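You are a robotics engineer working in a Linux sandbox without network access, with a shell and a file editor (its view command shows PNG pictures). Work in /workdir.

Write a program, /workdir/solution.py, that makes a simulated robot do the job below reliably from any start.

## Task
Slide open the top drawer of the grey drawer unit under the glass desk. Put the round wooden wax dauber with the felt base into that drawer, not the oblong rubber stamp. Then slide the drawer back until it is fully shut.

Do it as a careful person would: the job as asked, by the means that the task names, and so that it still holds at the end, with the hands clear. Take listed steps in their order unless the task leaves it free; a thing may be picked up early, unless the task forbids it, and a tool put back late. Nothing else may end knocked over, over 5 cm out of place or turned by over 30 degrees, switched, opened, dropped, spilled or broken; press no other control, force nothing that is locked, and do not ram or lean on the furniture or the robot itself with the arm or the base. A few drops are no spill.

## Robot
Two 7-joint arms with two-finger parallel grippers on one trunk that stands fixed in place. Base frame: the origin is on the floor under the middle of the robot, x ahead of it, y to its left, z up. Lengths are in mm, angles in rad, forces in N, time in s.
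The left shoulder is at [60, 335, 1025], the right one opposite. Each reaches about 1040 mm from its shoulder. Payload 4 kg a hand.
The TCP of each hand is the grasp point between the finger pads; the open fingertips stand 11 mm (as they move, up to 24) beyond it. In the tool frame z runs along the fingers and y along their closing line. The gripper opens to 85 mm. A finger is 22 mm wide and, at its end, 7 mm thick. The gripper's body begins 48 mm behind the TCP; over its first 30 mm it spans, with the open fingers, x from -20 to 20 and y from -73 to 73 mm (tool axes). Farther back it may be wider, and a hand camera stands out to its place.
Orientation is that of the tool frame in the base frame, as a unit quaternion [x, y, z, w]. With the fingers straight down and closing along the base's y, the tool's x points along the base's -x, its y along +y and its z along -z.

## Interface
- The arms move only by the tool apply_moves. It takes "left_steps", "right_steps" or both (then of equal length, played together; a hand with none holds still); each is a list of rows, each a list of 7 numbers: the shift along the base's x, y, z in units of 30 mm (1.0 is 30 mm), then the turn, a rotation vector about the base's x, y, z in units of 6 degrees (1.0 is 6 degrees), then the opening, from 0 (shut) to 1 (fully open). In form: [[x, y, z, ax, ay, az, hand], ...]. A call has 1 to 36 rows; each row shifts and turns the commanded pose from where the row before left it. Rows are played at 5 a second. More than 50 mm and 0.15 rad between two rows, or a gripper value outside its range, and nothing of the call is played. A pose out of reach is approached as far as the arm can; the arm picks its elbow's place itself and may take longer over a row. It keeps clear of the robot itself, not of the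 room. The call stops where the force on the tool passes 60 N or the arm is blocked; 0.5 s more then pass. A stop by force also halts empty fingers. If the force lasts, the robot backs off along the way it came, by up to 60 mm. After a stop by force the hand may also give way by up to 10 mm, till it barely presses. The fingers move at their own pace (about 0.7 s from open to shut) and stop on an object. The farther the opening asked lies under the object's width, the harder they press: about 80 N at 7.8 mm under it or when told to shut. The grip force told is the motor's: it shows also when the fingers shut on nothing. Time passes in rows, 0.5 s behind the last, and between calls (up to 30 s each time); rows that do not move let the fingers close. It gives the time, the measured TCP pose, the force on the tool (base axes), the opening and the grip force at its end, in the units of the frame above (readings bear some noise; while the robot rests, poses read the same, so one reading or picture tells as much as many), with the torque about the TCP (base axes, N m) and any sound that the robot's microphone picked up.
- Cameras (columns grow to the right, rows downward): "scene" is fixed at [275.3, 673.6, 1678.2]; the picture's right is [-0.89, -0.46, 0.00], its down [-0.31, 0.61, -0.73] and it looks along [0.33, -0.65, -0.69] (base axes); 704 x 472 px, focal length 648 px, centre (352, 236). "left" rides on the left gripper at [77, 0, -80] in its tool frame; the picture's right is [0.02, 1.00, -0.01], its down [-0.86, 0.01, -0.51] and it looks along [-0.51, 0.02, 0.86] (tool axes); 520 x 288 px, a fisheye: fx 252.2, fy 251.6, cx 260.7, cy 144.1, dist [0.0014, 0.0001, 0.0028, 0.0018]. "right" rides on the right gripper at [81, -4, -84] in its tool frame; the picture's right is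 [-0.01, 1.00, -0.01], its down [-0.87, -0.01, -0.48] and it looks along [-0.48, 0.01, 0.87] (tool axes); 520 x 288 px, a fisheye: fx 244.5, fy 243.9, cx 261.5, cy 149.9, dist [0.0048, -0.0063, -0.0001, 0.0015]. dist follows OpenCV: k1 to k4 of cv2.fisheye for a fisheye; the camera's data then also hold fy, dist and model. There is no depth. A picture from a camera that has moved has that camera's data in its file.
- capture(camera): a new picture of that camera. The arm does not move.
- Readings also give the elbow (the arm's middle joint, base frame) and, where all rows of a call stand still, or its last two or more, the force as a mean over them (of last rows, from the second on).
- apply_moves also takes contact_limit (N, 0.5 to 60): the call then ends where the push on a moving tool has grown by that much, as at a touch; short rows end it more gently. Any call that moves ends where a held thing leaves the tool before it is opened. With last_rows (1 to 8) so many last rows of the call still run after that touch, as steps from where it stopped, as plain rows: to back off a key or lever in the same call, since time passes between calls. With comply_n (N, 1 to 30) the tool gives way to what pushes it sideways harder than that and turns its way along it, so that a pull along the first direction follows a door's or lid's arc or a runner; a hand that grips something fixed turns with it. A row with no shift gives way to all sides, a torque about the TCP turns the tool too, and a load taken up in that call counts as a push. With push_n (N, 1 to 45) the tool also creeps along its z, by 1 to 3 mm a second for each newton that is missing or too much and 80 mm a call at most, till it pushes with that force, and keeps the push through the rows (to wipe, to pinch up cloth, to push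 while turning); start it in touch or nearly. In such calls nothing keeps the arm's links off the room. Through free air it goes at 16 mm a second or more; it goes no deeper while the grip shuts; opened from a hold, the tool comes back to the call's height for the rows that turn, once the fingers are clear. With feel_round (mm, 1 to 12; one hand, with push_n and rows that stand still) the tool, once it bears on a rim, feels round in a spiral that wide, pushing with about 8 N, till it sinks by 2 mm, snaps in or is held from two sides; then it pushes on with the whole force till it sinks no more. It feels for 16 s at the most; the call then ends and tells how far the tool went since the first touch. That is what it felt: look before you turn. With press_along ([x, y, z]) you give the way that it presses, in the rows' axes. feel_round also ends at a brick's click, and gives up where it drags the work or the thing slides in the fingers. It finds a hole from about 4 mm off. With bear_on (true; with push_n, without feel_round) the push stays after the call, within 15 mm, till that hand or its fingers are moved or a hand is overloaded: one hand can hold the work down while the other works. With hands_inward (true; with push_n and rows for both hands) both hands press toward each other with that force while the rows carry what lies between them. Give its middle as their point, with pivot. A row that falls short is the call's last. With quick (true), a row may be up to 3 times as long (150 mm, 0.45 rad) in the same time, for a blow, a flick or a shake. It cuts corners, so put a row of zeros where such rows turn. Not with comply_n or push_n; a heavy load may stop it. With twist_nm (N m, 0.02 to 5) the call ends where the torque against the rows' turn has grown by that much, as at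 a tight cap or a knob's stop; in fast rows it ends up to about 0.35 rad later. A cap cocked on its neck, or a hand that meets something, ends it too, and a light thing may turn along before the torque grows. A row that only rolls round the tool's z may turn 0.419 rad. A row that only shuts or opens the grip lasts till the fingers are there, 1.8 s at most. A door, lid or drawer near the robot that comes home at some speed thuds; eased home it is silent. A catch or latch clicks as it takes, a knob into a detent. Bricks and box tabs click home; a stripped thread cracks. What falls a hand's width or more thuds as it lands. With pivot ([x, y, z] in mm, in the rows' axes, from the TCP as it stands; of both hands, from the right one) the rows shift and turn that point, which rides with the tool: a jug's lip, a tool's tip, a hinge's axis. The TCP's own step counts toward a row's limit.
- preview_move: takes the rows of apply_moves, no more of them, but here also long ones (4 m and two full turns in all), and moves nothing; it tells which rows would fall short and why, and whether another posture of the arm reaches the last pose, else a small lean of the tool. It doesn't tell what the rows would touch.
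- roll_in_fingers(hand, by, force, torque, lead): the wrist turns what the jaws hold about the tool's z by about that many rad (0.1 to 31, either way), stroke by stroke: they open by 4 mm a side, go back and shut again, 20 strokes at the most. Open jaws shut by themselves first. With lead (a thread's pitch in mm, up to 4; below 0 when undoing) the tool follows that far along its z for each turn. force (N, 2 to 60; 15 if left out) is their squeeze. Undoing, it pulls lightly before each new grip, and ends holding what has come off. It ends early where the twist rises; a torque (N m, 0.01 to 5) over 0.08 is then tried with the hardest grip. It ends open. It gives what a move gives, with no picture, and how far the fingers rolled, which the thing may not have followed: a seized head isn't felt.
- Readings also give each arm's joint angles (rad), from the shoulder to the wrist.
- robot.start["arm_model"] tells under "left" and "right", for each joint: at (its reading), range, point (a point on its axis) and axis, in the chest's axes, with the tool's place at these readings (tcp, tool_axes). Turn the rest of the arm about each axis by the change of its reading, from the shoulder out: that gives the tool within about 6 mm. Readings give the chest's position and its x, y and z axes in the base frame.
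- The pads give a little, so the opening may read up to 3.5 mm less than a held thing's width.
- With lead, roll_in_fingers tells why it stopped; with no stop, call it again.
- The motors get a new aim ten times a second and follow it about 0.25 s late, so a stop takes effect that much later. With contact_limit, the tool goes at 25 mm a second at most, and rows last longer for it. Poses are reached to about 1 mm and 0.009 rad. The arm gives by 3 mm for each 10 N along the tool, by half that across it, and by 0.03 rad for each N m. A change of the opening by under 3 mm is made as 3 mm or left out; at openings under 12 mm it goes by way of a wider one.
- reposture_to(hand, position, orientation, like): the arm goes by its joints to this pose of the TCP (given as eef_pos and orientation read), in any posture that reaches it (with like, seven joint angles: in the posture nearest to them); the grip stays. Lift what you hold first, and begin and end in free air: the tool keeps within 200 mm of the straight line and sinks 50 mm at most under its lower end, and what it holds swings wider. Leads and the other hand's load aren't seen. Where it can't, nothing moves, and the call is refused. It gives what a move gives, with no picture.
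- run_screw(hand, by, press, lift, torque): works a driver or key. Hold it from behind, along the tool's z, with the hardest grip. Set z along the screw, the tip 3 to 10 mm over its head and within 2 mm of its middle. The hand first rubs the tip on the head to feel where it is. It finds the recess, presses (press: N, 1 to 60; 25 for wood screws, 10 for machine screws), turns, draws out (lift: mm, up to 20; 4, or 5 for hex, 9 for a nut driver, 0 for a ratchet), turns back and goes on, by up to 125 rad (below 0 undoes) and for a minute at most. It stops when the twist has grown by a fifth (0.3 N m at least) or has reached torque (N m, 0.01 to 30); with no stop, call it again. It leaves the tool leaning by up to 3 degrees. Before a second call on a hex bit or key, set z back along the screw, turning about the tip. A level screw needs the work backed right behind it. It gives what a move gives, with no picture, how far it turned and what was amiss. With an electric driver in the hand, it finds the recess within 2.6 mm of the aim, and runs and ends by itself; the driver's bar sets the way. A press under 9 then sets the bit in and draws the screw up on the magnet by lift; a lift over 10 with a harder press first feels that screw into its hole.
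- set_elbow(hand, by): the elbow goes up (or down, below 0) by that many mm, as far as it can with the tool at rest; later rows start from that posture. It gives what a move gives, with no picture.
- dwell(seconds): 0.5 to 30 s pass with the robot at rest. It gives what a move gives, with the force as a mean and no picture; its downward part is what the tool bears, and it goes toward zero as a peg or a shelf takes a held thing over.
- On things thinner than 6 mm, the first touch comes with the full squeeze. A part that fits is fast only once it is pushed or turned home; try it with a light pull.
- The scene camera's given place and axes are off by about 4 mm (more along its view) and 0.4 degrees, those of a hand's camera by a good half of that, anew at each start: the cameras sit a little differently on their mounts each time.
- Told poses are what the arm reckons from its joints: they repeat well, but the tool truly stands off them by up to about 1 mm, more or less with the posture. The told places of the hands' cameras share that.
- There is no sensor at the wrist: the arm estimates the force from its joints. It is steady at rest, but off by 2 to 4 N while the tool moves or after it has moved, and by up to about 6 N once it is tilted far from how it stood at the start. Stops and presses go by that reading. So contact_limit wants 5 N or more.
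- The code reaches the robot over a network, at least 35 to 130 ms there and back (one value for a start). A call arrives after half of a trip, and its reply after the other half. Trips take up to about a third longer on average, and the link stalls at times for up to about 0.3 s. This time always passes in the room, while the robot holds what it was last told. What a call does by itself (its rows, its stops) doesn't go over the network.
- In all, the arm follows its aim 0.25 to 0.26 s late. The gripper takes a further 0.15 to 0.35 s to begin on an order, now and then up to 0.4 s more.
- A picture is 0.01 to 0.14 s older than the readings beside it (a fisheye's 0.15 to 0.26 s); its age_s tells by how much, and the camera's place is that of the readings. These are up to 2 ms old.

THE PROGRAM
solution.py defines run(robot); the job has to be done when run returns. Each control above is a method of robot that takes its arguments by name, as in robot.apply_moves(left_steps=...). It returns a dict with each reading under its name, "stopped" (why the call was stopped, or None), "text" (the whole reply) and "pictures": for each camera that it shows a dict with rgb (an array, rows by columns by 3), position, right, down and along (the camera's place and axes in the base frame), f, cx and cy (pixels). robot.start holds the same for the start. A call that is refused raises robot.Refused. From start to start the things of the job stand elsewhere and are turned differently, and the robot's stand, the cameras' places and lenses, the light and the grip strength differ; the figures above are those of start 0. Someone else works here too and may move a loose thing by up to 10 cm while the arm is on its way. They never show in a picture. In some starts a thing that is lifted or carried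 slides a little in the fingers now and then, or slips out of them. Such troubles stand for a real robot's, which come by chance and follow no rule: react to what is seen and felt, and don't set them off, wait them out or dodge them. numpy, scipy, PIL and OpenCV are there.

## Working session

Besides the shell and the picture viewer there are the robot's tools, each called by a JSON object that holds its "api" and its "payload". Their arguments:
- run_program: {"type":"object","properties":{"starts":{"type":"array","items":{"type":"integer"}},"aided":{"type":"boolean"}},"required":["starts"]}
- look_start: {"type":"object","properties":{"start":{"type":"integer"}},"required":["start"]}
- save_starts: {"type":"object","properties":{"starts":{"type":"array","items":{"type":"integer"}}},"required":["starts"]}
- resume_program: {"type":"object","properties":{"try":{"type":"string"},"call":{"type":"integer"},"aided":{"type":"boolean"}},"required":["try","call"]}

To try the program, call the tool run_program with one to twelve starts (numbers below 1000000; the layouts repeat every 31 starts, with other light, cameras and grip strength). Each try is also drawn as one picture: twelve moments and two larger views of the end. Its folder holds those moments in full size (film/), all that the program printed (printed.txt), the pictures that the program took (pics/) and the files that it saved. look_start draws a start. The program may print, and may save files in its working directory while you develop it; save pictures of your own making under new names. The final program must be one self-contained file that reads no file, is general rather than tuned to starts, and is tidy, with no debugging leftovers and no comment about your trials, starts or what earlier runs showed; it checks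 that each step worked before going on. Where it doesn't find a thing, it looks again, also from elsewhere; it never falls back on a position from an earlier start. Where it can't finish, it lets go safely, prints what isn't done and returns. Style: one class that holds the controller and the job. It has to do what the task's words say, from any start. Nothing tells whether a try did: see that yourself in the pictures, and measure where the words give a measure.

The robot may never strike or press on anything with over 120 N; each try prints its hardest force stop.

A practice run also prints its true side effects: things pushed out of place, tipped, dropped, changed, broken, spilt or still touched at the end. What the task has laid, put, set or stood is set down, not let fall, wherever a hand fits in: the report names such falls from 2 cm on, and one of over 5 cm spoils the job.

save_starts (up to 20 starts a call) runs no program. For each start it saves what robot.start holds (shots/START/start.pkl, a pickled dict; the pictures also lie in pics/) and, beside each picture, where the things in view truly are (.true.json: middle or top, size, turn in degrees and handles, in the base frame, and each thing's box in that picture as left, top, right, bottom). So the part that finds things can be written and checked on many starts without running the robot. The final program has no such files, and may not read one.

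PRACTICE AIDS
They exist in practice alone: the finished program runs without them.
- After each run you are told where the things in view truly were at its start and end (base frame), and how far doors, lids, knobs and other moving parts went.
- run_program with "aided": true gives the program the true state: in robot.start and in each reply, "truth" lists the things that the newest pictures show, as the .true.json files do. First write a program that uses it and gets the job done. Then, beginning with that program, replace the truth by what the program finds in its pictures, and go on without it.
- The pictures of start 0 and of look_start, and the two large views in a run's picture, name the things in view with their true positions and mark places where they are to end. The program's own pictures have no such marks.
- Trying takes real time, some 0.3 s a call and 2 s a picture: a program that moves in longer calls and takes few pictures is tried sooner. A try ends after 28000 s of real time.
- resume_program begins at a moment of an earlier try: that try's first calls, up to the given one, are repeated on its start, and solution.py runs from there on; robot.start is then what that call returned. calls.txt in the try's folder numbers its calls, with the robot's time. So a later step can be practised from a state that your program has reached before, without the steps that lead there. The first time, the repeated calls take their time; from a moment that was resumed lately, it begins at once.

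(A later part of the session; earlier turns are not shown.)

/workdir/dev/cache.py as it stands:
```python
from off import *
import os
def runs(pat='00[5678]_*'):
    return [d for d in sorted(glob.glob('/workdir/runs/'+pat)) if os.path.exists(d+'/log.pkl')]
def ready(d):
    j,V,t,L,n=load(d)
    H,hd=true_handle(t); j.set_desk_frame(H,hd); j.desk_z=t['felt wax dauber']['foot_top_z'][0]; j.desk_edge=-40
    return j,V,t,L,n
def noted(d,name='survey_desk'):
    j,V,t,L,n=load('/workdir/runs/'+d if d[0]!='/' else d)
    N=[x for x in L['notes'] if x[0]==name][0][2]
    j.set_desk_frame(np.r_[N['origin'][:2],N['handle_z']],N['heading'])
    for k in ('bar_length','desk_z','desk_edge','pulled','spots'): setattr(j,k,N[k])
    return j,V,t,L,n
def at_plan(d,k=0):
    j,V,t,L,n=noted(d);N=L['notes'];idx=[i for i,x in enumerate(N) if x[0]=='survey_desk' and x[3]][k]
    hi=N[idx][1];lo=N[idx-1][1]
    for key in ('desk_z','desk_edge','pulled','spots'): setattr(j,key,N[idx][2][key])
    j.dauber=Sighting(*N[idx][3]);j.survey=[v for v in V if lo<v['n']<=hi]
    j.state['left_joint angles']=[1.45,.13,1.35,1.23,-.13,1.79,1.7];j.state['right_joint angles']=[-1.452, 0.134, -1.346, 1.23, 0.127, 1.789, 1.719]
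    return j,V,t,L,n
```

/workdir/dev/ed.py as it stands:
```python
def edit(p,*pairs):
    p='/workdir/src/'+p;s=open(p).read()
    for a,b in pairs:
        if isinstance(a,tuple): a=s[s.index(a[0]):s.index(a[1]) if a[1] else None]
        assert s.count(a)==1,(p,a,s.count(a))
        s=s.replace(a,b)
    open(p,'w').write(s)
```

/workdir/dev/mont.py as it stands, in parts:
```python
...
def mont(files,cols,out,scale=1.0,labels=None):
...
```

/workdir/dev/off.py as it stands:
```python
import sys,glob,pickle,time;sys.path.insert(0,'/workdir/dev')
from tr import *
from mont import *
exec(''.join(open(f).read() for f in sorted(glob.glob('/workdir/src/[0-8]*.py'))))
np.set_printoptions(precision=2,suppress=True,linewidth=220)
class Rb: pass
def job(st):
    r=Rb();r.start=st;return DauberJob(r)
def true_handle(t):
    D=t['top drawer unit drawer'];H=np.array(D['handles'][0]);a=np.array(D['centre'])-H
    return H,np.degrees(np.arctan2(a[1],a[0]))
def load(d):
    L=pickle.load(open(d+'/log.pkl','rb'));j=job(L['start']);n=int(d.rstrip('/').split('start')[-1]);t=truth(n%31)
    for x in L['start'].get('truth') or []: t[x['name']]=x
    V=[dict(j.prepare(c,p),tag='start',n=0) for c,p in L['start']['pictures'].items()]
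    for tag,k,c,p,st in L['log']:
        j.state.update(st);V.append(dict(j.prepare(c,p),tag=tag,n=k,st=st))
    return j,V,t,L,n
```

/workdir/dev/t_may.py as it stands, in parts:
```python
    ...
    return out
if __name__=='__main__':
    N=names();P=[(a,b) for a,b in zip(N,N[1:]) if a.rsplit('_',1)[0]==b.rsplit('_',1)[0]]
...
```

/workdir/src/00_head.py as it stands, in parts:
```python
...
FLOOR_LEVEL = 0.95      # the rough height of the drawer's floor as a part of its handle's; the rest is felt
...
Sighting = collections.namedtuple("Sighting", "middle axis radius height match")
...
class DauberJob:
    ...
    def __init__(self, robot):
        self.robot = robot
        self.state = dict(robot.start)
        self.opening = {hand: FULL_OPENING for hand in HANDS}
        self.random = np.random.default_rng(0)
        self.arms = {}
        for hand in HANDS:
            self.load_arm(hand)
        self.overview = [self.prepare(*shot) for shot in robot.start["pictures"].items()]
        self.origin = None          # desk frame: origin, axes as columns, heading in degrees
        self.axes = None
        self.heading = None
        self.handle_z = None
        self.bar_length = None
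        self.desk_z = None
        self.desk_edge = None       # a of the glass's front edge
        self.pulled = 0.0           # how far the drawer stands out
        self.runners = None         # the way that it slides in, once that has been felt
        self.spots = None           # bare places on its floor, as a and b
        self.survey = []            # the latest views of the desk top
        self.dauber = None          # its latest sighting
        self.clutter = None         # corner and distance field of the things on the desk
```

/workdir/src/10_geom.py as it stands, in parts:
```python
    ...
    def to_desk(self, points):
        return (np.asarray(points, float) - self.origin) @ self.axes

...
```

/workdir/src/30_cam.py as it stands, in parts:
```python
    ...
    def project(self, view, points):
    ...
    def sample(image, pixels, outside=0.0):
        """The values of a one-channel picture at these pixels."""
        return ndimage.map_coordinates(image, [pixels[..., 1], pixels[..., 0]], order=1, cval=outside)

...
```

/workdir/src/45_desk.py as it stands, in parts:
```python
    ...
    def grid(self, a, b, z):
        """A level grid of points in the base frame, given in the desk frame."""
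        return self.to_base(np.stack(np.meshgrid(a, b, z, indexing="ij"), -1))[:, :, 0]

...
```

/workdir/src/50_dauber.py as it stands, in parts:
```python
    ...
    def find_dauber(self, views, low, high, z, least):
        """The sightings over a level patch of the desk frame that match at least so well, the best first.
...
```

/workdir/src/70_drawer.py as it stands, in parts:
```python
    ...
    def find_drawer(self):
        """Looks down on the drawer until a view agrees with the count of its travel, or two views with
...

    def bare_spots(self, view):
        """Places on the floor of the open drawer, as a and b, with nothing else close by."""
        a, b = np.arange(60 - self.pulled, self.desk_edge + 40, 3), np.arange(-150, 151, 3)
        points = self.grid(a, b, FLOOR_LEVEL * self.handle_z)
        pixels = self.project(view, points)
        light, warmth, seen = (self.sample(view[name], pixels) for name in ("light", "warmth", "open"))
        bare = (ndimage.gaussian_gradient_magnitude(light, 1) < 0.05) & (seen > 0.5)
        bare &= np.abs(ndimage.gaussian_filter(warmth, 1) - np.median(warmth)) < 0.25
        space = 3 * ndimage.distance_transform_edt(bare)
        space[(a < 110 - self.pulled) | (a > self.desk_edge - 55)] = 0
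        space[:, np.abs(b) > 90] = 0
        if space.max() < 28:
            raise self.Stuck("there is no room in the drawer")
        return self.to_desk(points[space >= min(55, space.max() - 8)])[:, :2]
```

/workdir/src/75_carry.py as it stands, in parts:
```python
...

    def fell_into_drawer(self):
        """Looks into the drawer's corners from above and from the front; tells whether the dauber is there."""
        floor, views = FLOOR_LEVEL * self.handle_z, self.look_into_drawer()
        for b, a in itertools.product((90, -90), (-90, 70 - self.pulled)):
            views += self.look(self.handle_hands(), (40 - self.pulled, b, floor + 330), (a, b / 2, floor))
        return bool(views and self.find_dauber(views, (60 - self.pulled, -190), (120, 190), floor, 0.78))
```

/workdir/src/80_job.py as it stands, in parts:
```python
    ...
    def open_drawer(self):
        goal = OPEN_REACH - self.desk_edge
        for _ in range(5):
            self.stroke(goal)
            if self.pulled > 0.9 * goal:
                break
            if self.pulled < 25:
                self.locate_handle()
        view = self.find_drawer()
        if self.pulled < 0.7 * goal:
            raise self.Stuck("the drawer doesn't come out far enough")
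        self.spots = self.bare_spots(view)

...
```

View /workdir/dev/o.png

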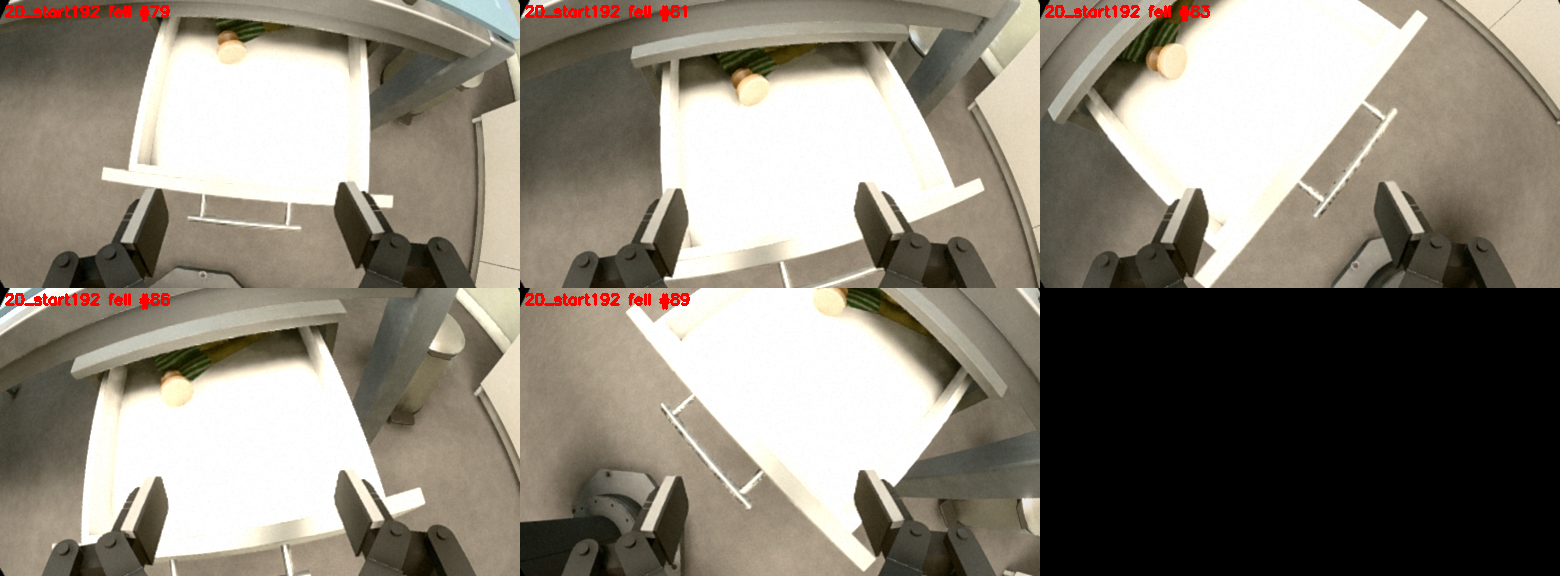

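```bash
cd /workdir/dev && cat > t_fell2.py <<'E'
from cache import *
import io,contextlib
from multiprocessing import Pool
def one(d):
    j,V,t,L,n=noted(d,'fell_into_drawer');N=L['notes'];i=[k for k,x in enumerate(N) if x[0]=='fell_into_drawer'][0]
    j.dauber=Sighting(*N[i][3]);U=[v for v in V if N[i-1][1]<v['n']<=N[i][1]];f=io.StringIO()
    B=[v for v in V if v['tag']=='inside' and v['n']<N[i][1]][-1]
    with contextlib.redirect_stdout(f): j.find_dauber(U,(60-j.pulled,-190),(120,190),FLOOR_LEVEL*j.handle_z,0.4)
    pts=j.grid(np.arange(-300,120,2),np.arange(-200,200,2),FLOOR_LEVEL*j.handle_z+10)[::-1,::-1]
    ims=[cv2.remap(np.ascontiguousarray(v['rgb'][...,::-1]),np.float32(j.project(v,pts)),None,cv2.INTER_LINEAR) for v in (B,U[0])]
    return d+' '+f.getvalue().strip().replace('.0',''),ims
if __name__=='__main__':
    I=[];lab=[]
    with Pool(2) as p:
        for s,ims in p.imap(one,'020_start192 020_start195 019_start195 011_start80 013_start65 013_start90 014_start76 015_start147 015_start148 017_start176 017_start181 018_start0 018_start1 018_start29 018_start7 018_start9'.split()): print(s,flush=True);I+=ims;lab+=[s[:12],'']
    mont(I,8,'/workdir/dev/o.png',1.0,lab)
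E
time python3 t_fell2.py
```

```text
020_start192 SEEN 5 [([102, -22, 489], '', 0.53), ([80, 55, 486], '', 0.53), ([87, -143, 487], '', 0.54), ([85, 126, 487], '', 0.52), ([89, -18, 486], 'LYING', 0.64), ([64, 124, 497], 'LYING', 0.49)]
020_start195 SEEN 5 [([-62, -41, 534], '', 0.61), ([105, -156, 528], '', 0.47), ([-60, -42, 524], 'LYING', 0.92)]
019_start195 SEEN 5 [([105, -65, 529], '', 0.42), ([101, -154, 529], '', 0.51), ([91, -147, 533], 'LYING', 0.4)]
011_start80 SEEN 3 [([-181, 103, 503], '', 0.73), ([92, -139, 507], '', 0.44), ([95, -17, 507], '', 0.52), ([98, -66, 507], '', 0.51), ([90, 126, 508], '', 0.57), ([88, 144, 510], '', 0.59), ([-183, 101, 502], 'LYING', 0.9), ([75, -128, 514], 'LYING', 0.45), ([72, -14, 513], 'LYING', 0.44), ([72, 117, 513], 'LYING', 0.44), ([71, 129, 512], 'LYING', 0.51)]
013_start65 SEEN 3 [([87, -6, 466], '', 0.53), ([89, 82, 468], '', 0.43)]
013_start90 SEEN 3 [([91, -77, 467], '', 0.46), ([100, 4, 467], '', 0.42), ([-205, 69, 469], '', 0.65), ([102, 119, 467], '', 0.44), ([100, -159, 467], '', 0.43), ([-205, 70, 464], 'LYING', 0.89), ([87, 113, 471], 'LYING', 0.42)]
014_start76 SEEN 3 [([5, -109, 519], '', 0.7), ([77, -25, 523], '', 0.6), ([84, 34, 520], '', 0.49), ([6, -108, 511], 'LYING', 0.96)]
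015_start147 SEEN 3 [([-127, 17, 508], '', 0.97), ([34, 9, 503], '', 0.46), ([27, -11, 505], '', 0.51), ([0, -208, 516], '', 0.58), ([67, 122, 508], '', 0.43), ([46, -117, 518], '', 0.55), ([63, -118, 511], '', 0.46)]
015_start148 SEEN 3 [([71, -58, 457], '', 0.49), ([77, 130, 456], '', 0.59), ([3, 34, 458], '', 0.63), ([75, -125, 458], '', 0.44), ([36, -210, 467], '', 0.5), ([59, -212, 472], '', 0.68), ([-44, 217, 473], '', 0.51), ([61, -51, 458], 'LYING', 0.5), ([67, -3, 458], 'LYING', 0.41), ([65, 117, 456], 'LYING', 0.54), ([1, 32, 453], 'LYING', 0.81), ([16, -202, 471], 'LYING', 0.59), ([48, -205, 467], 'LYING', 0.7), ([69, 198, 469], 'LYING', 0.49)]
017_start176 SEEN 3 [([-14, -53, 561], '', 0.53), ([-18, 22, 565], '', 0.61), ([88, -150, 564], '', 0.46), ([76, 131, 565], '', 0.41), ([-5, 25, 555], 'LYING', 0.48), ([76, -132, 562], 'LYING', 0.52)]
017_start181 SEEN 3 [([68, -2, 424], '', 0.53), ([62, -78, 426], '', 0.52), ([80, 131, 420], '', 0.53), ([57, -2, 424], 'LYING', 0.46), ([64, 116, 423], 'LYING', 0.49)]
018_start0 SEEN 5 [([-222, 136, 578], '', 0.63), ([98, -18, 578], '', 0.51), ([81, -136, 576], '', 0.44), ([88, 111, 577], '', 0.5), ([82, 127, 579], '', 0.52), ([-223, 130, 572], 'LYING', 0.91), ([85, -18, 573], 'LYING', 0.64), ([64, -120, 585], 'LYING', 0.56), ([72, 126, 578], 'LYING', 0.56)]
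018_start1 SEEN 5 [([88, -67, 492], '', 0.61), ([85, -9, 496], '', 0.6), ([98, 74, 493], '', 0.58), ([70, -11, 503], 'LYING', 0.6)]
018_start29 SEEN 5 [([74, -34, 512], '', 0.49), ([84, -1, 509], '', 0.61), ([61, 111, 516], '', 0.55), ([65, -115, 517], '', 0.65), ([65, 14, 513], 'LYING', 0.57)]
018_start7 SEEN 5 [([79, -70, 504], '', 0.42), ([79, -26, 505], '', 0.44), ([68, 114, 511], '', 0.42), ([59, -128, 517], '', 0.59), ([71, -36, 505], 'LYING', 0.42), ([47, -125, 515], 'LYING', 0.63)]
018_start9 SEEN 5 [([107, -49, 524], '', 0.47), ([83, -38, 533], 'LYING', 0.46)]
real	3m18.108s
user	6m29.866s
sys	0m1.921s
```

View /workdir/dev/o.png

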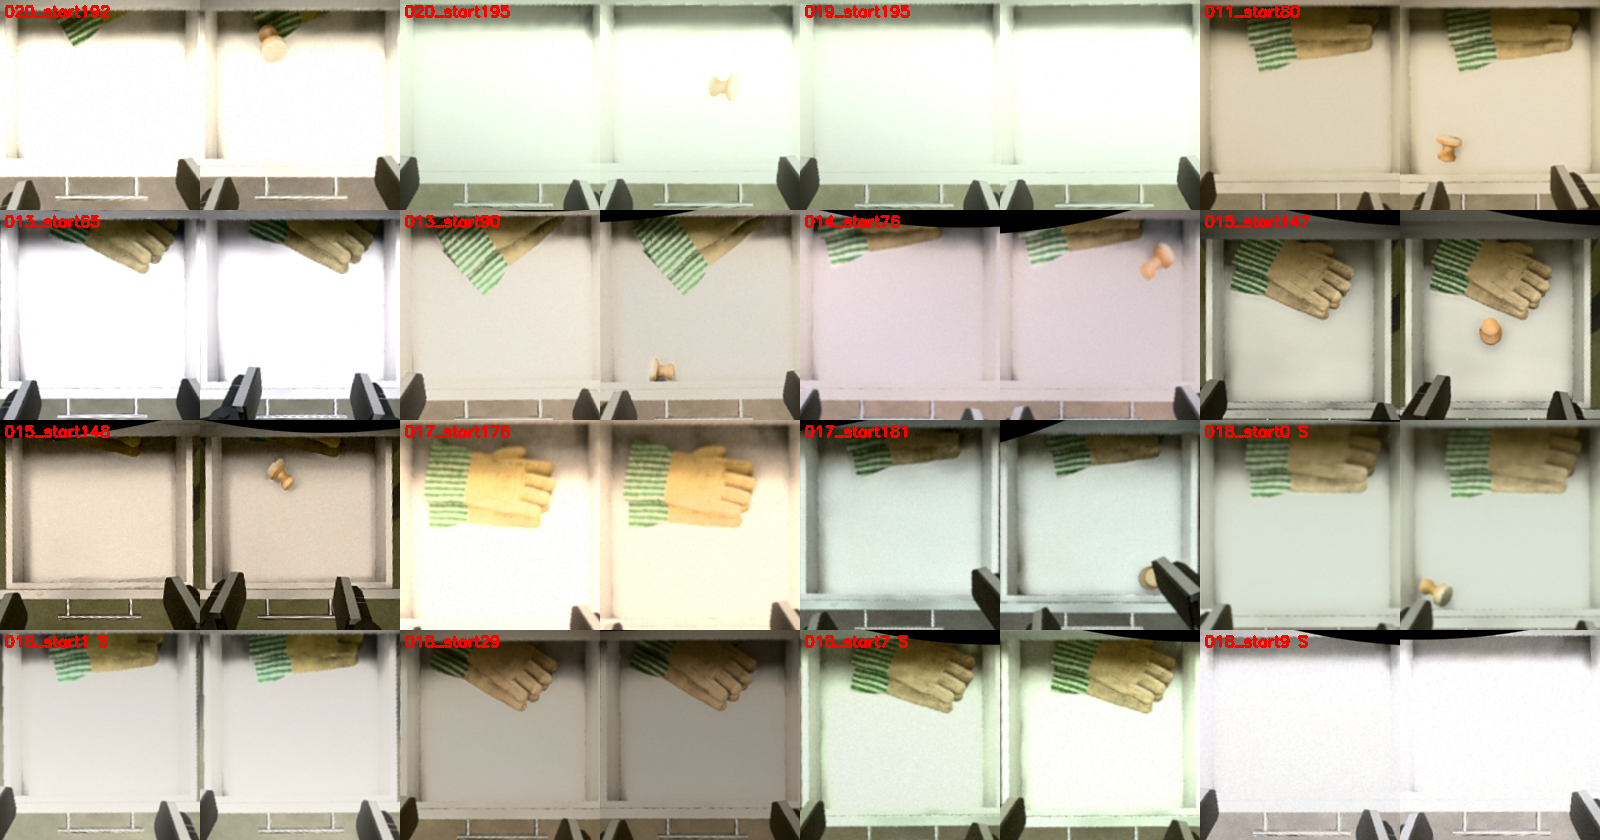

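```bash
cd /workdir/dev && cat > t_fell3.py <<'E'
from cache import *
from multiprocessing import Pool
def one(d):
    j,V,t,L,n=noted(d,'fell_into_drawer');N=L['notes'];i=[k for k,x in enumerate(N) if x[0]=='fell_into_drawer'][0]
    j.dauber=Sighting(*N[i][3]);U=[v for v in V if N[i-1][1]<v['n']<=N[i][1]]
    B=[v for v in V if v['tag']=='inside' and v['n']<N[i][1]][-1]
    a,b=np.arange(60-j.pulled,j.desk_edge+70,3),np.arange(-150,151,3)
    pts=j.grid(a,b,FLOOR_LEVEL*j.handle_z+15)
    def m(view):
        px=j.project(view,pts);light,warmth,seen=(j.sample(view[k],px) for k in ('light','warmth','open'))
        w=ndimage.gaussian_filter(warmth,1)-np.median(warmth[seen>.5])
        bare=(ndimage.gaussian_gradient_magnitude(light,1)<.05)&(seen>.5)&(np.abs(w)<.25)
        return w,bare,ndimage.minimum_filter(seen,5)>.5
    w0,bare,_=m(B)
    ms=[m(v) for v in U]
    new=sum(s&(w-np.maximum(w0,0)>.12) for w,_,s in ms);seen=sum(s for *_,s in ms)
    hit=ndimage.binary_erosion(bare,iterations=2)&(new>=np.maximum(2,.7*seen))
    sz=3*ndimage.distance_transform_edt(np.pad(hit,1)).max()
    im=np.uint8(np.dstack([bare*100,new*50,hit*255]))[::-1,::-1]
    return f'{d} {sz:.0f} {hit.sum()*9}',[cv2.resize(im,(200,200))]
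if __name__=='__main__':
    I=[];lab=[]
    with Pool(2) as p:
        for s,ims in p.imap(one,'020_start192 020_start195 019_start195 011_start80 013_start65 013_start90 014_start76 015_start147 015_start148 017_start176 017_start181 018_start0 018_start1 018_start29 018_start7 018_start9'.split()): print(s,flush=True);I+=ims;lab+=[s[:12]]
    mont(I,4,'/workdir/dev/o.png',1.0,lab)
E
time python3 t_fell3.py
```

```text
020_start192 12 1638
020_start195 16 1485
019_start195 0 0
011_start80 18 2151
013_start65 0 0
013_start90 15 1332
014_start76 21 2718
015_start147 24 2115
015_start148 15 1782
017_start176 0 0
017_start181 3 36
018_start0 17 1683
018_start1 0 0
018_start29 0 0
018_start7 0 0
018_start9 0 0
real	0m18.341s
user	0m30.424s
sys	0m1.800s
```

View /workdir/dev/o.png

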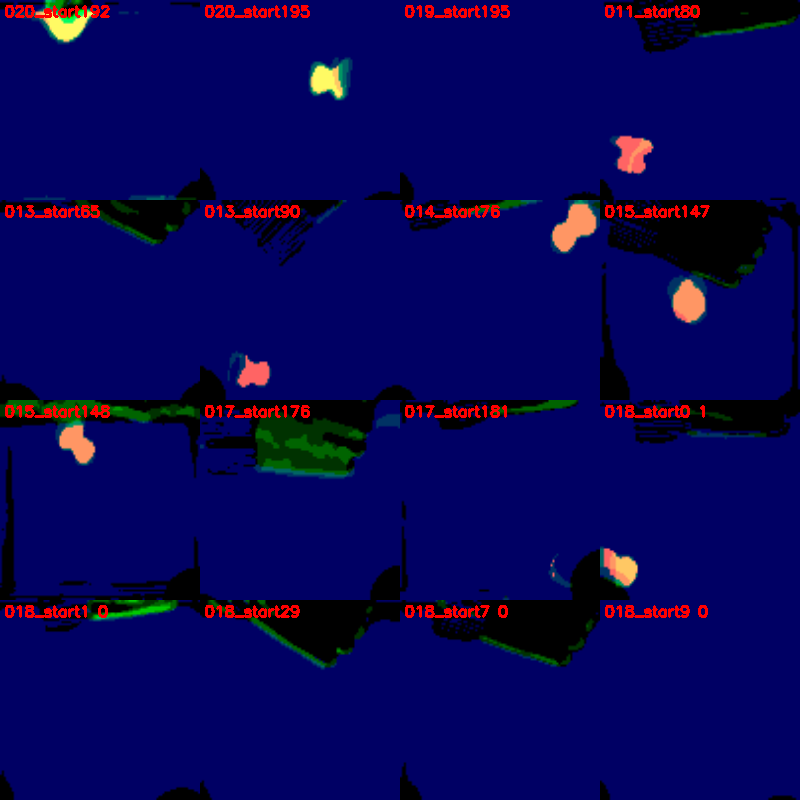

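```bash
cd /workdir/dev && cp -r ../src /tmp/src_020 && python3 - <<'E'
from ed import edit
edit('70_drawer.py',(("    def bare_spots","        space = 3 *"),'''    def floor_map(self, view):
        """The floor of the open drawer, 3 mm a cell: each cell's a and b, how much warmer in colour than
        the rest it is in this view, whether it is seen and whether it is bare."""
        points = self.grid(np.arange(60 - self.pulled, self.desk_edge + 70, 3), np.arange(-150, 151, 3),
                           FLOOR_LEVEL * self.handle_z + 10)
        pixels = self.project(view, points)
        light, warmth, seen = (self.sample(view[name], pixels) for name in ("light", "warmth", "open"))
        warmer = ndimage.gaussian_filter(warmth, 1) - np.median(warmth)
        bare = (ndimage.gaussian_gradient_magnitude(light, 1) < 0.05) & (np.abs(warmer) < 0.25) & (seen > 0.5)
        return self.to_desk(points)[..., :2], warmer, ndimage.minimum_filter(seen, 5) > 0.5, bare

    def bare_spots(self, view):
        """Places on the floor of the open drawer, as a and b, with nothing else close by."""
        places, _, _, bare = self.floor_map(view)
        a, b = np.moveaxis(places, -1, 0)
'''),
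("""        space[(a < 110 - self.pulled) | (a > self.desk_edge - 55)] = 0
        space[:, np.abs(b) > 90] = 0
""","""        space[(a < 110 - self.pulled) | (a > self.desk_edge - 55) | (np.abs(b) > 91)] = 0
"""),
("        return self.to_desk(points[space >= min(55, space.max() - 8)])[:, :2]\n",'''        return places[space >= min(55, space.max() - 8)]

    def newly_covered(self, views):
        """How many square mm of the drawer's floor, bare when it was opened, now show something wood-coloured."""
        _, before, _, bare = self.floor_map(self.drawer_view)
        _, warmer, seen, _ = map(np.array, zip(*map(self.floor_map, views)))
        votes = (seen & (warmer > np.maximum(before, 0) + 0.12)).sum(0)
        return 9 * (ndimage.binary_erosion(bare, iterations=2) & (votes >= np.maximum(0.7 * seen.sum(0), 2))).sum()
'''))
edit('75_carry.py',("        return bool(views and self.find_dauber(views, (60 - self.pulled, -190), (120, 190), floor, 0.78))",
"""        if views and self.newly_covered(views) > 500:
            return True
        return bool(views and self.find_dauber(views, (60 - self.pulled, -190), (120, 190), floor, 0.78))"""))
edit('80_job.py',("        view = self.find_drawer()\n","        self.drawer_view = self.find_drawer()\n"),("self.bare_spots(view)","self.bare_spots(self.drawer_view)"))
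edit('00_head.py',("        self.spots = None ","        self.drawer_view = None     # the view into it once it was open\n        self.spots = None "))
E
cat > t_fell3.py <<'E'
from cache import *
from multiprocessing import Pool
def one(d):
    j,V,t,L,n=noted(d,'fell_into_drawer');N=L['notes'];i=[k for k,x in enumerate(N) if x[0]=='fell_into_drawer'][0]
    U=[v for v in V if N[i-1][1]<v['n']<=N[i][1]]
    j.drawer_view=[v for v in V if v['tag']=='inside' and v['n']<N[i][1]][-1]
    s=j.bare_spots(j.drawer_view)
    return f'{d} {j.newly_covered(U)} {len(s)} {len(j.spots)} {s.min(0).round()} {s.max(0).round()} {j.spots.min(0).round()} {j.spots.max(0).round()}'
if __name__=='__main__':
    with Pool(2) as p:
        for s in p.imap(one,'020_start192 020_start195 019_start195 011_start80 013_start65 013_start90 014_start76 015_start147 015_start148 017_start176 017_start181 018_start0 018_start1 018_start29 018_start7 018_start9'.split()): print(s,flush=True)
E
python3 t_fell3.py; cd ..; grep -v '^ *$' runs/020_start197/printed.txt | cut -c1-200 | head -90
```

```text
020_start192 1737 1707 1525 [-163.  -90.] [-82.  90.] [-163.  -90.] [-91.  90.]
020_start195 1530 2127 2070 [-175.  -90.] [-73.  90.] [-175.  -90.] [-76.  90.]
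019_start195 0 2190 2131 [-177.  -90.] [-72.  90.] [-177.  -90.] [-75.  90.]
011_start80 2169 2309 2074 [-194.  -90.] [-83.  90.] [-194.  -90.] [-95.  90.]
013_start65 0 2288 2172 [-186.  -90.] [-75.  90.] [-186.  -90.] [-81.  90.]
013_start90 1350 1997 2036 [-191.  -90.] [-89.  90.] [-191.  -90.] [-89.  90.]
014_start76 2673 2379 2135 [-189.  -90.] [-75.  90.] [-189.  -90.] [-87.  90.]
015_start147 2115 1284 1417 [-210.  -87.] [-111.   87.] [-210.  -90.] [-111.   90.]
015_start148 1818 1506 1480 [-143.  -90.] [-62.  78.] [-143.  -90.] [-65.  81.]
017_start176 0 1739 1839 [-233.  -90.] [-140.   90.] [-233.  -90.] [-137.   90.]
017_start181 72 1937 1905 [-191.  -90.] [-86.  90.] [-191.  -90.] [-89.  90.]
018_start0 1656 2304 2064 [-219.  -90.] [-108.   90.] [-219.  -90.] [-120.   90.]
018_start1 0 2229 2233 [-178.  -90.] [-70.  90.] [-178.  -90.] [-70.  90.]
018_start29 0 1907 1986 [-181.  -90.] [-82.  90.] [-181.  -90.] [-79.  90.]
018_start7 0 2147 2054 [-194.  -90.] [-86.  90.] [-194.  -90.] [-95.  90.]
018_start9 0 2071 2134 [-174.  -90.] [-75.  90.] [-174.  -90.] [-72.  90.]
>> get_bearings 0
NOROOM
   # 1 repos left 7.3 dq 0.02 of 0.62 in 7.3 [501.9, 548.1, 1017.9] F [1.2, 0.9, 1.3] w 85.3 el [ 215.  332. 1416.]  
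   # 2 repos left 9.9 dq 0.01 of 0.63 in 2.6 [583.4, 445.6, 1076.8] F [1.8, 0.8, 2.1] w 85.3 el [ 150.  324. 1436.]  
NOROOM
   # 4 repos left 12.9 dq 0.02 of 0.67 in 3.0 [598.1, 573.5, 1122.4] F [3.6, 0.3, 1.7] w 85.3 el [ 147.  301. 1436.]  
   # 5 repos left 15.5 dq 0.08 of 0.72 in 2.6 [533.8, 645.5, 1125.8] F [2.3, -0.2, 1.0] w 85.3 el [ 137.  278. 1435.]  
   # 6 repos left 17.8 dq 0.08 of 0.63 in 2.3 [406.8, 658.0, 1077.0] F [2.8, 0.1, 2.1] w 85.3 el [ 135.  257. 1433.]  
NOROOM
   # 8 repos left 22.9 dq 0.05 of 0.72 in 5.1 [516.5, 483.5, 956.2] F [1.6, 1.0, 1.7] w 85.3 el [ 212.  237. 1406.]  
   # 9 repos left 25.3 dq 0.07 of 0.69 in 2.4 [507.0, 298.0, 804.6] F [0.6, 0.3, -0.1] w 85.3 el [ 309.  260. 1356.]  
   # 10 repos left 27.5 dq 0.01 of 0.57 in 2.2 [525.8, 164.7, 765.3] F [1.4, -0.7, -1.2] w 85.3 el [ 395.  340. 1280.]  
   # 11 repos left 30.8 dq 0.00 of 0.87 in 3.3 [594.2, 205.4, 703.1] F [0.9, 0.2, -0.5] w 85.3 el [ 446.  355. 1190.]  
   # 12 repos left 34.0 dq 0.02 of 0.89 in 3.2 [596.5, 298.8, 615.5] F [1.9, -0.2, 1.1] w 85.3 el [ 473.  374. 1090.]  
NOROOM
   # 14 repos left 37.2 dq 0.01 of 0.80 in 3.2 [452.9, 105.8, 483.0] F [1.2, 0.2, -0.8] w 85.3 el [ 480.  320. 1048.]  
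   # 15 repos left 40.2 dq 0.03 of 0.78 in 3.0 [411.2, 235.9, 392.2] F [0.0, 0.9, 0.4] w 85.3 el [ 475.  266. 1005.]  
   # 16 repos left 43.3 dq 0.00 of 0.82 in 3.1 [669.5, 318.4, 482.9] F [1.9, 0.8, 2.7] w 85.3 el [462. 221. 961.]  
NOROOM
   # 18 repos left 49.0 dq 0.05 of 0.88 in 5.7 [433.4, 256.5, 352.9] F [0.7, 1.7, 0.6] w 85.3 el [474. 293. 963.]  
   # 19 repos left 52.1 dq 0.01 of 0.78 in 3.1 [527.9, 162.3, 384.3] F [1.0, 0.4, 2.0] w 85.3 el [473. 378. 959.]  
   # 20 repos left 54.8 dq 0.02 of 0.67 in 2.7 [732.8, 191.1, 444.3] F [1.9, -0.7, 1.3] w 85.3 el [469. 320. 926.]  
   # 21 repos left 57.5 dq 0.02 of 0.70 in 2.7 [697.9, 327.8, 497.4] F [2.4, 1.1, 0.4] w 85.3 el [454. 266. 893.]  
STROKE left 0 stop 310 room 13 [ 0.89  0.17 -0.42]
   # 22 apply left 59.2 n2 [698.0, 327.5, 497.2] F [2.1, 0.8, 0.7] w 42.0 el [454. 266. 892.]  
   # 23 apply left 63.5 n19 [741.7, 381.4, 467.2] F [3.3, 1.0, 0.6] w 42.0 el [445. 290. 861.]  
   # 24 apply left 65.1 n2 [741.6, 381.1, 466.7] F [3.0, -0.6, 0.6] w 10.4 el [446. 291. 861.]  
   # 25 apply left 71.4 n29 [504.0, 191.8, 467.0] F [5.6, 4.1, 3.3] w 10.4 el [403. 157. 853.]  
   # 26 apply left 73.2 n2 [504.0, 191.8, 467.0] F [2.4, 0.4, 1.6] w 42.0 el [403. 157. 853.]  
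   # 27 apply left 74.5 n4 [470.9, 161.0, 483.8] F [3.5, -0.2, 1.3] w 42.0 el [386. 108. 878.]  
   # 28 apply left 76.1 n2 [471.0, 161.0, 483.9] F [3.4, -0.2, 1.3] w 85.3 el [386. 108. 878.]  
>> find_drawer 28
NOROOM
   # 29 repos left 79.0 dq 0.02 of 0.55 in 2.9 [470.9, 113.5, 411.0] F [3.0, -0.4, 0.7] w 85.3 el [425. 168. 893.]  
   # 30 repos left 81.4 dq 0.01 of 0.57 in 2.4 [320.8, 80.0, 397.5] F [0.8, 0.1, 0.2] w 85.3 el [453. 245. 902.]  
   # 31 repos left 84.6 dq 0.01 of 0.90 in 3.2 [537.4, 291.6, 719.8] F [1.7, -0.9, -1.0] w 85.3 el [ 378.  466. 1264.]  
PULLED 298.0 303.8 [0.74 0.56 0.84 0.12]
>> survey_desk 32
NOROOM
   # 33 repos left 88.9 dq 0.02 of 1.08 in 4.3 [567.9, 256.1, 791.9] F [1.5, -0.7, 0.7] w 85.3 el [ 323.  406. 1344.]  
   # 34 repos left 92.8 dq 0.01 of 1.04 in 3.9 [662.4, 350.7, 1029.4] F [1.2, 0.0, 1.9] w 85.3 el [ 241.  361. 1403.]  
NOROOM
   # 36 repos left 95.8 dq 0.02 of 0.53 in 3.0 [521.6, 524.5, 1029.5] F [2.2, 0.3, 2.5] w 85.3 el [ 117.  344. 1441.]  
NOROOM
   # 38 repos left 99.6 dq 0.07 of 0.80 in 3.8 [376.2, 702.2, 1029.5] F [3.7, -0.4, 2.3] w 85.3 el [  72.  353. 1445.]  
SEEN 3 [([48.0, 65.0, 698.0], '', 0.97)]
NOROOM
   # 40 repos left 108.2 dq 0.01 of 1.14 in 8.6 [440.0, 534.8, 861.9] F [2.0, -0.3, 0.7] w 85.3 el [ 181.  535. 1372.]  
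   # 41 repos left 112.3 dq 0.04 of 1.16 in 4.1 [482.9, 531.7, 864.3] F [3.0, -0.3, -1.4] w 85.3 el [ 202.  686. 1198.]  
NOROOM
   # 43 repos left 115.5 dq 0.02 of 0.70 in 3.2 [530.8, 203.6, 747.9] F [2.6, 1.2, -2.0] w 85.3 el [ 431.  527. 1053.]  
   # 44 repos left 118.7 dq 0.01 of 0.86 in 3.2 [617.1, 298.0, 742.2] F [2.6, -0.4, 0.6] w 85.3 el [ 459.  406. 1136.]  
   # 45 repos left 121.9 dq 0.02 of 0.85 in 3.2 [605.1, 383.1, 837.6] F [2.9, -0.3, 1.1] w 85.3 el [ 435.  302. 1213.]  
NOROOM
NOROOM
SEEN 5 [([48.0, 65.0, 699.0], '', 0.98)]
>> transfer_dauber 46
   # 47 repos left 129.3 dq 0.01 of 0.64 in 7.4 [654.1, 344.3, 881.4] F [3.4, 1.0, 1.2] w 85.3 el [ 349.  319. 1331.]  
   # 48 repos left 131.9 dq 0.03 of 0.65 in 2.6 [633.7, 327.7, 954.4] F [2.3, 0.5, 0.1] w 85.3 el [ 225.  331. 1412.]  
   # 49 repos left 134.7 dq 0.03 of 0.72 in 2.8 [625.8, 335.6, 1014.4] F [1.6, 0.0, 1.4] w 85.3 el [ 173.  342. 1430.]  
   # 50 repos left 137.5 dq 0.05 of 0.71 in 2.8 [540.7, 379.3, 1110.9] F [1.2, -0.4, 0.4] w 85.3 el [ 118.  344. 1441.]  
   # 51 repos left 140.3 dq 0.11 of 0.72 in 2.8 [380.2, 420.4, 1230.0] F [2.1, 0.5, 0.0] w 85.3 el [  64.  336. 1446.]  
NOROOM
TIER 1 5
PLAN left 145 533 merit 143 [31.96 34.97 24.32  0.57] [ 80  74 180] 139.0 
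PLAN left 145 279 merit 149 [31.96 34.53 30.34  0.63] [ 80  74 180] 152.0 [[48, 65, 715], [43, 61, 744], [-116, 16, 744], [-126, 16, 744], [-133, 12, 744]]
   # 52 repos left 154.5 dq 0.01 of 1.38 in 14.2 [593.2, 469.9, 1068.1] F [1.3, 1.2, 1.2] w 85.3 el [ 281.  383. 1379.]  
   # 53 repos left 159.2 dq 0.03 of 1.40 in 4.7 [738.9, 454.5, 814.8] F [2.0, 0.8, 2.0] w 85.3 el [ 428.  420. 1208.]  
>> take_dauber 53
   # 54 apply left 160.6 n2 [738.8, 454.5, 814.8] F [2.1, 0.8, 1.9] w 59.2 el [ 428.  420. 1208.]  
CLOSE 0.99 [-0.09  1.18  0.63]
   # 56 apply left 163.7 n12 [738.8, 460.4, 759.9] F [1.7, -0.2, 0.8] w 59.2 el [ 439.  422. 1182.]  
CLOSE 0.99 [-0.19 -0.27 -0.57]
   # 58 apply left 166.2 n9 [740.1, 463.1, 715.4] F [1.7, 0.6, 2.6] w 59.2 el [ 449.  427. 1154.]  
CLOSE 0.92 [ 1.3   0.4  -0.24]
   # 60 apply left 167.9 n2 [740.1, 463.3, 715.7] F [1.8, 0.7, 2.9] w 31.2 el [ 448.  427. 1154.]  
>> carry 60
   # 61 apply left 169.2 n3 [739.1, 457.5, 743.6] F [1.6, 0.7, 1.9] w 31.2 el [ 443.  424. 1172.]  
   # 62 apply left 171.7 n10 [645.3, 323.7, 744.8] F [0.8, 0.5, -0.7] w 31.2 el [ 429.  348. 1226.]  
   # 63 apply left 172.5 n1 [636.5, 316.9, 743.7] F [2.3, 1.7, 0.9] w 31.2 el [ 427.  345. 1231.]  
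   # 64 apply left 173.2 n1 [634.3, 308.7, 742.8] F [2.1, 1.3, 1.6] w 31.2 el [ 428.  342. 1229.]  
   # 65 apply left 176.4 n13 [634.8, 308.5, 518.1] F [1.5, 0.8, 2.2] w 31.2 el [ 479.  317. 1061.]  
>> set_down 65
   # 66 apply left 180.5 n31 [635.5, 309.2, 481.8] F [1.1, 0.9, 1.6] w 31.2 el [ 480.  313. 1027.] stopped in row 18 (left hand): the force on the tool changed by as much as was asked; the  
   # 67 apply left 181.6 n16 [634.7, 309.4, 481.8] F [0.9, 0.1, 1.5] w 31.2 el [ 480.  313. 1028.] stopped in row 3 (left hand): the force on the tool changed by as much as was asked; the c 
   # 68 apply left 183.2 n2 [634.7, 309.4, 481.8] F [0.9, -0.1, 1.1] w 59.6 el [ 480.  313. 1028.]  
   # 69 apply left 184.5 n4 [634.4, 309.3, 511.6] F [0.5, 1.1, 0.1] w 59.6 el [ 479.  316. 1056.]  
   # 70 apply left 186.5 n7 [633.7, 309.3, 674.3] F [0.7, 1.1, 0.2] w 59.6 el [ 448.  332. 1188.]  
NOROOM
   # 71 repos left 189.9 dq 0.05 of 0.85 in 3.4 [573.4, 141.1, 680.6] F [0.8, 0.6, -0.6] w 60.1 el [ 417.  344. 1248.]  
```

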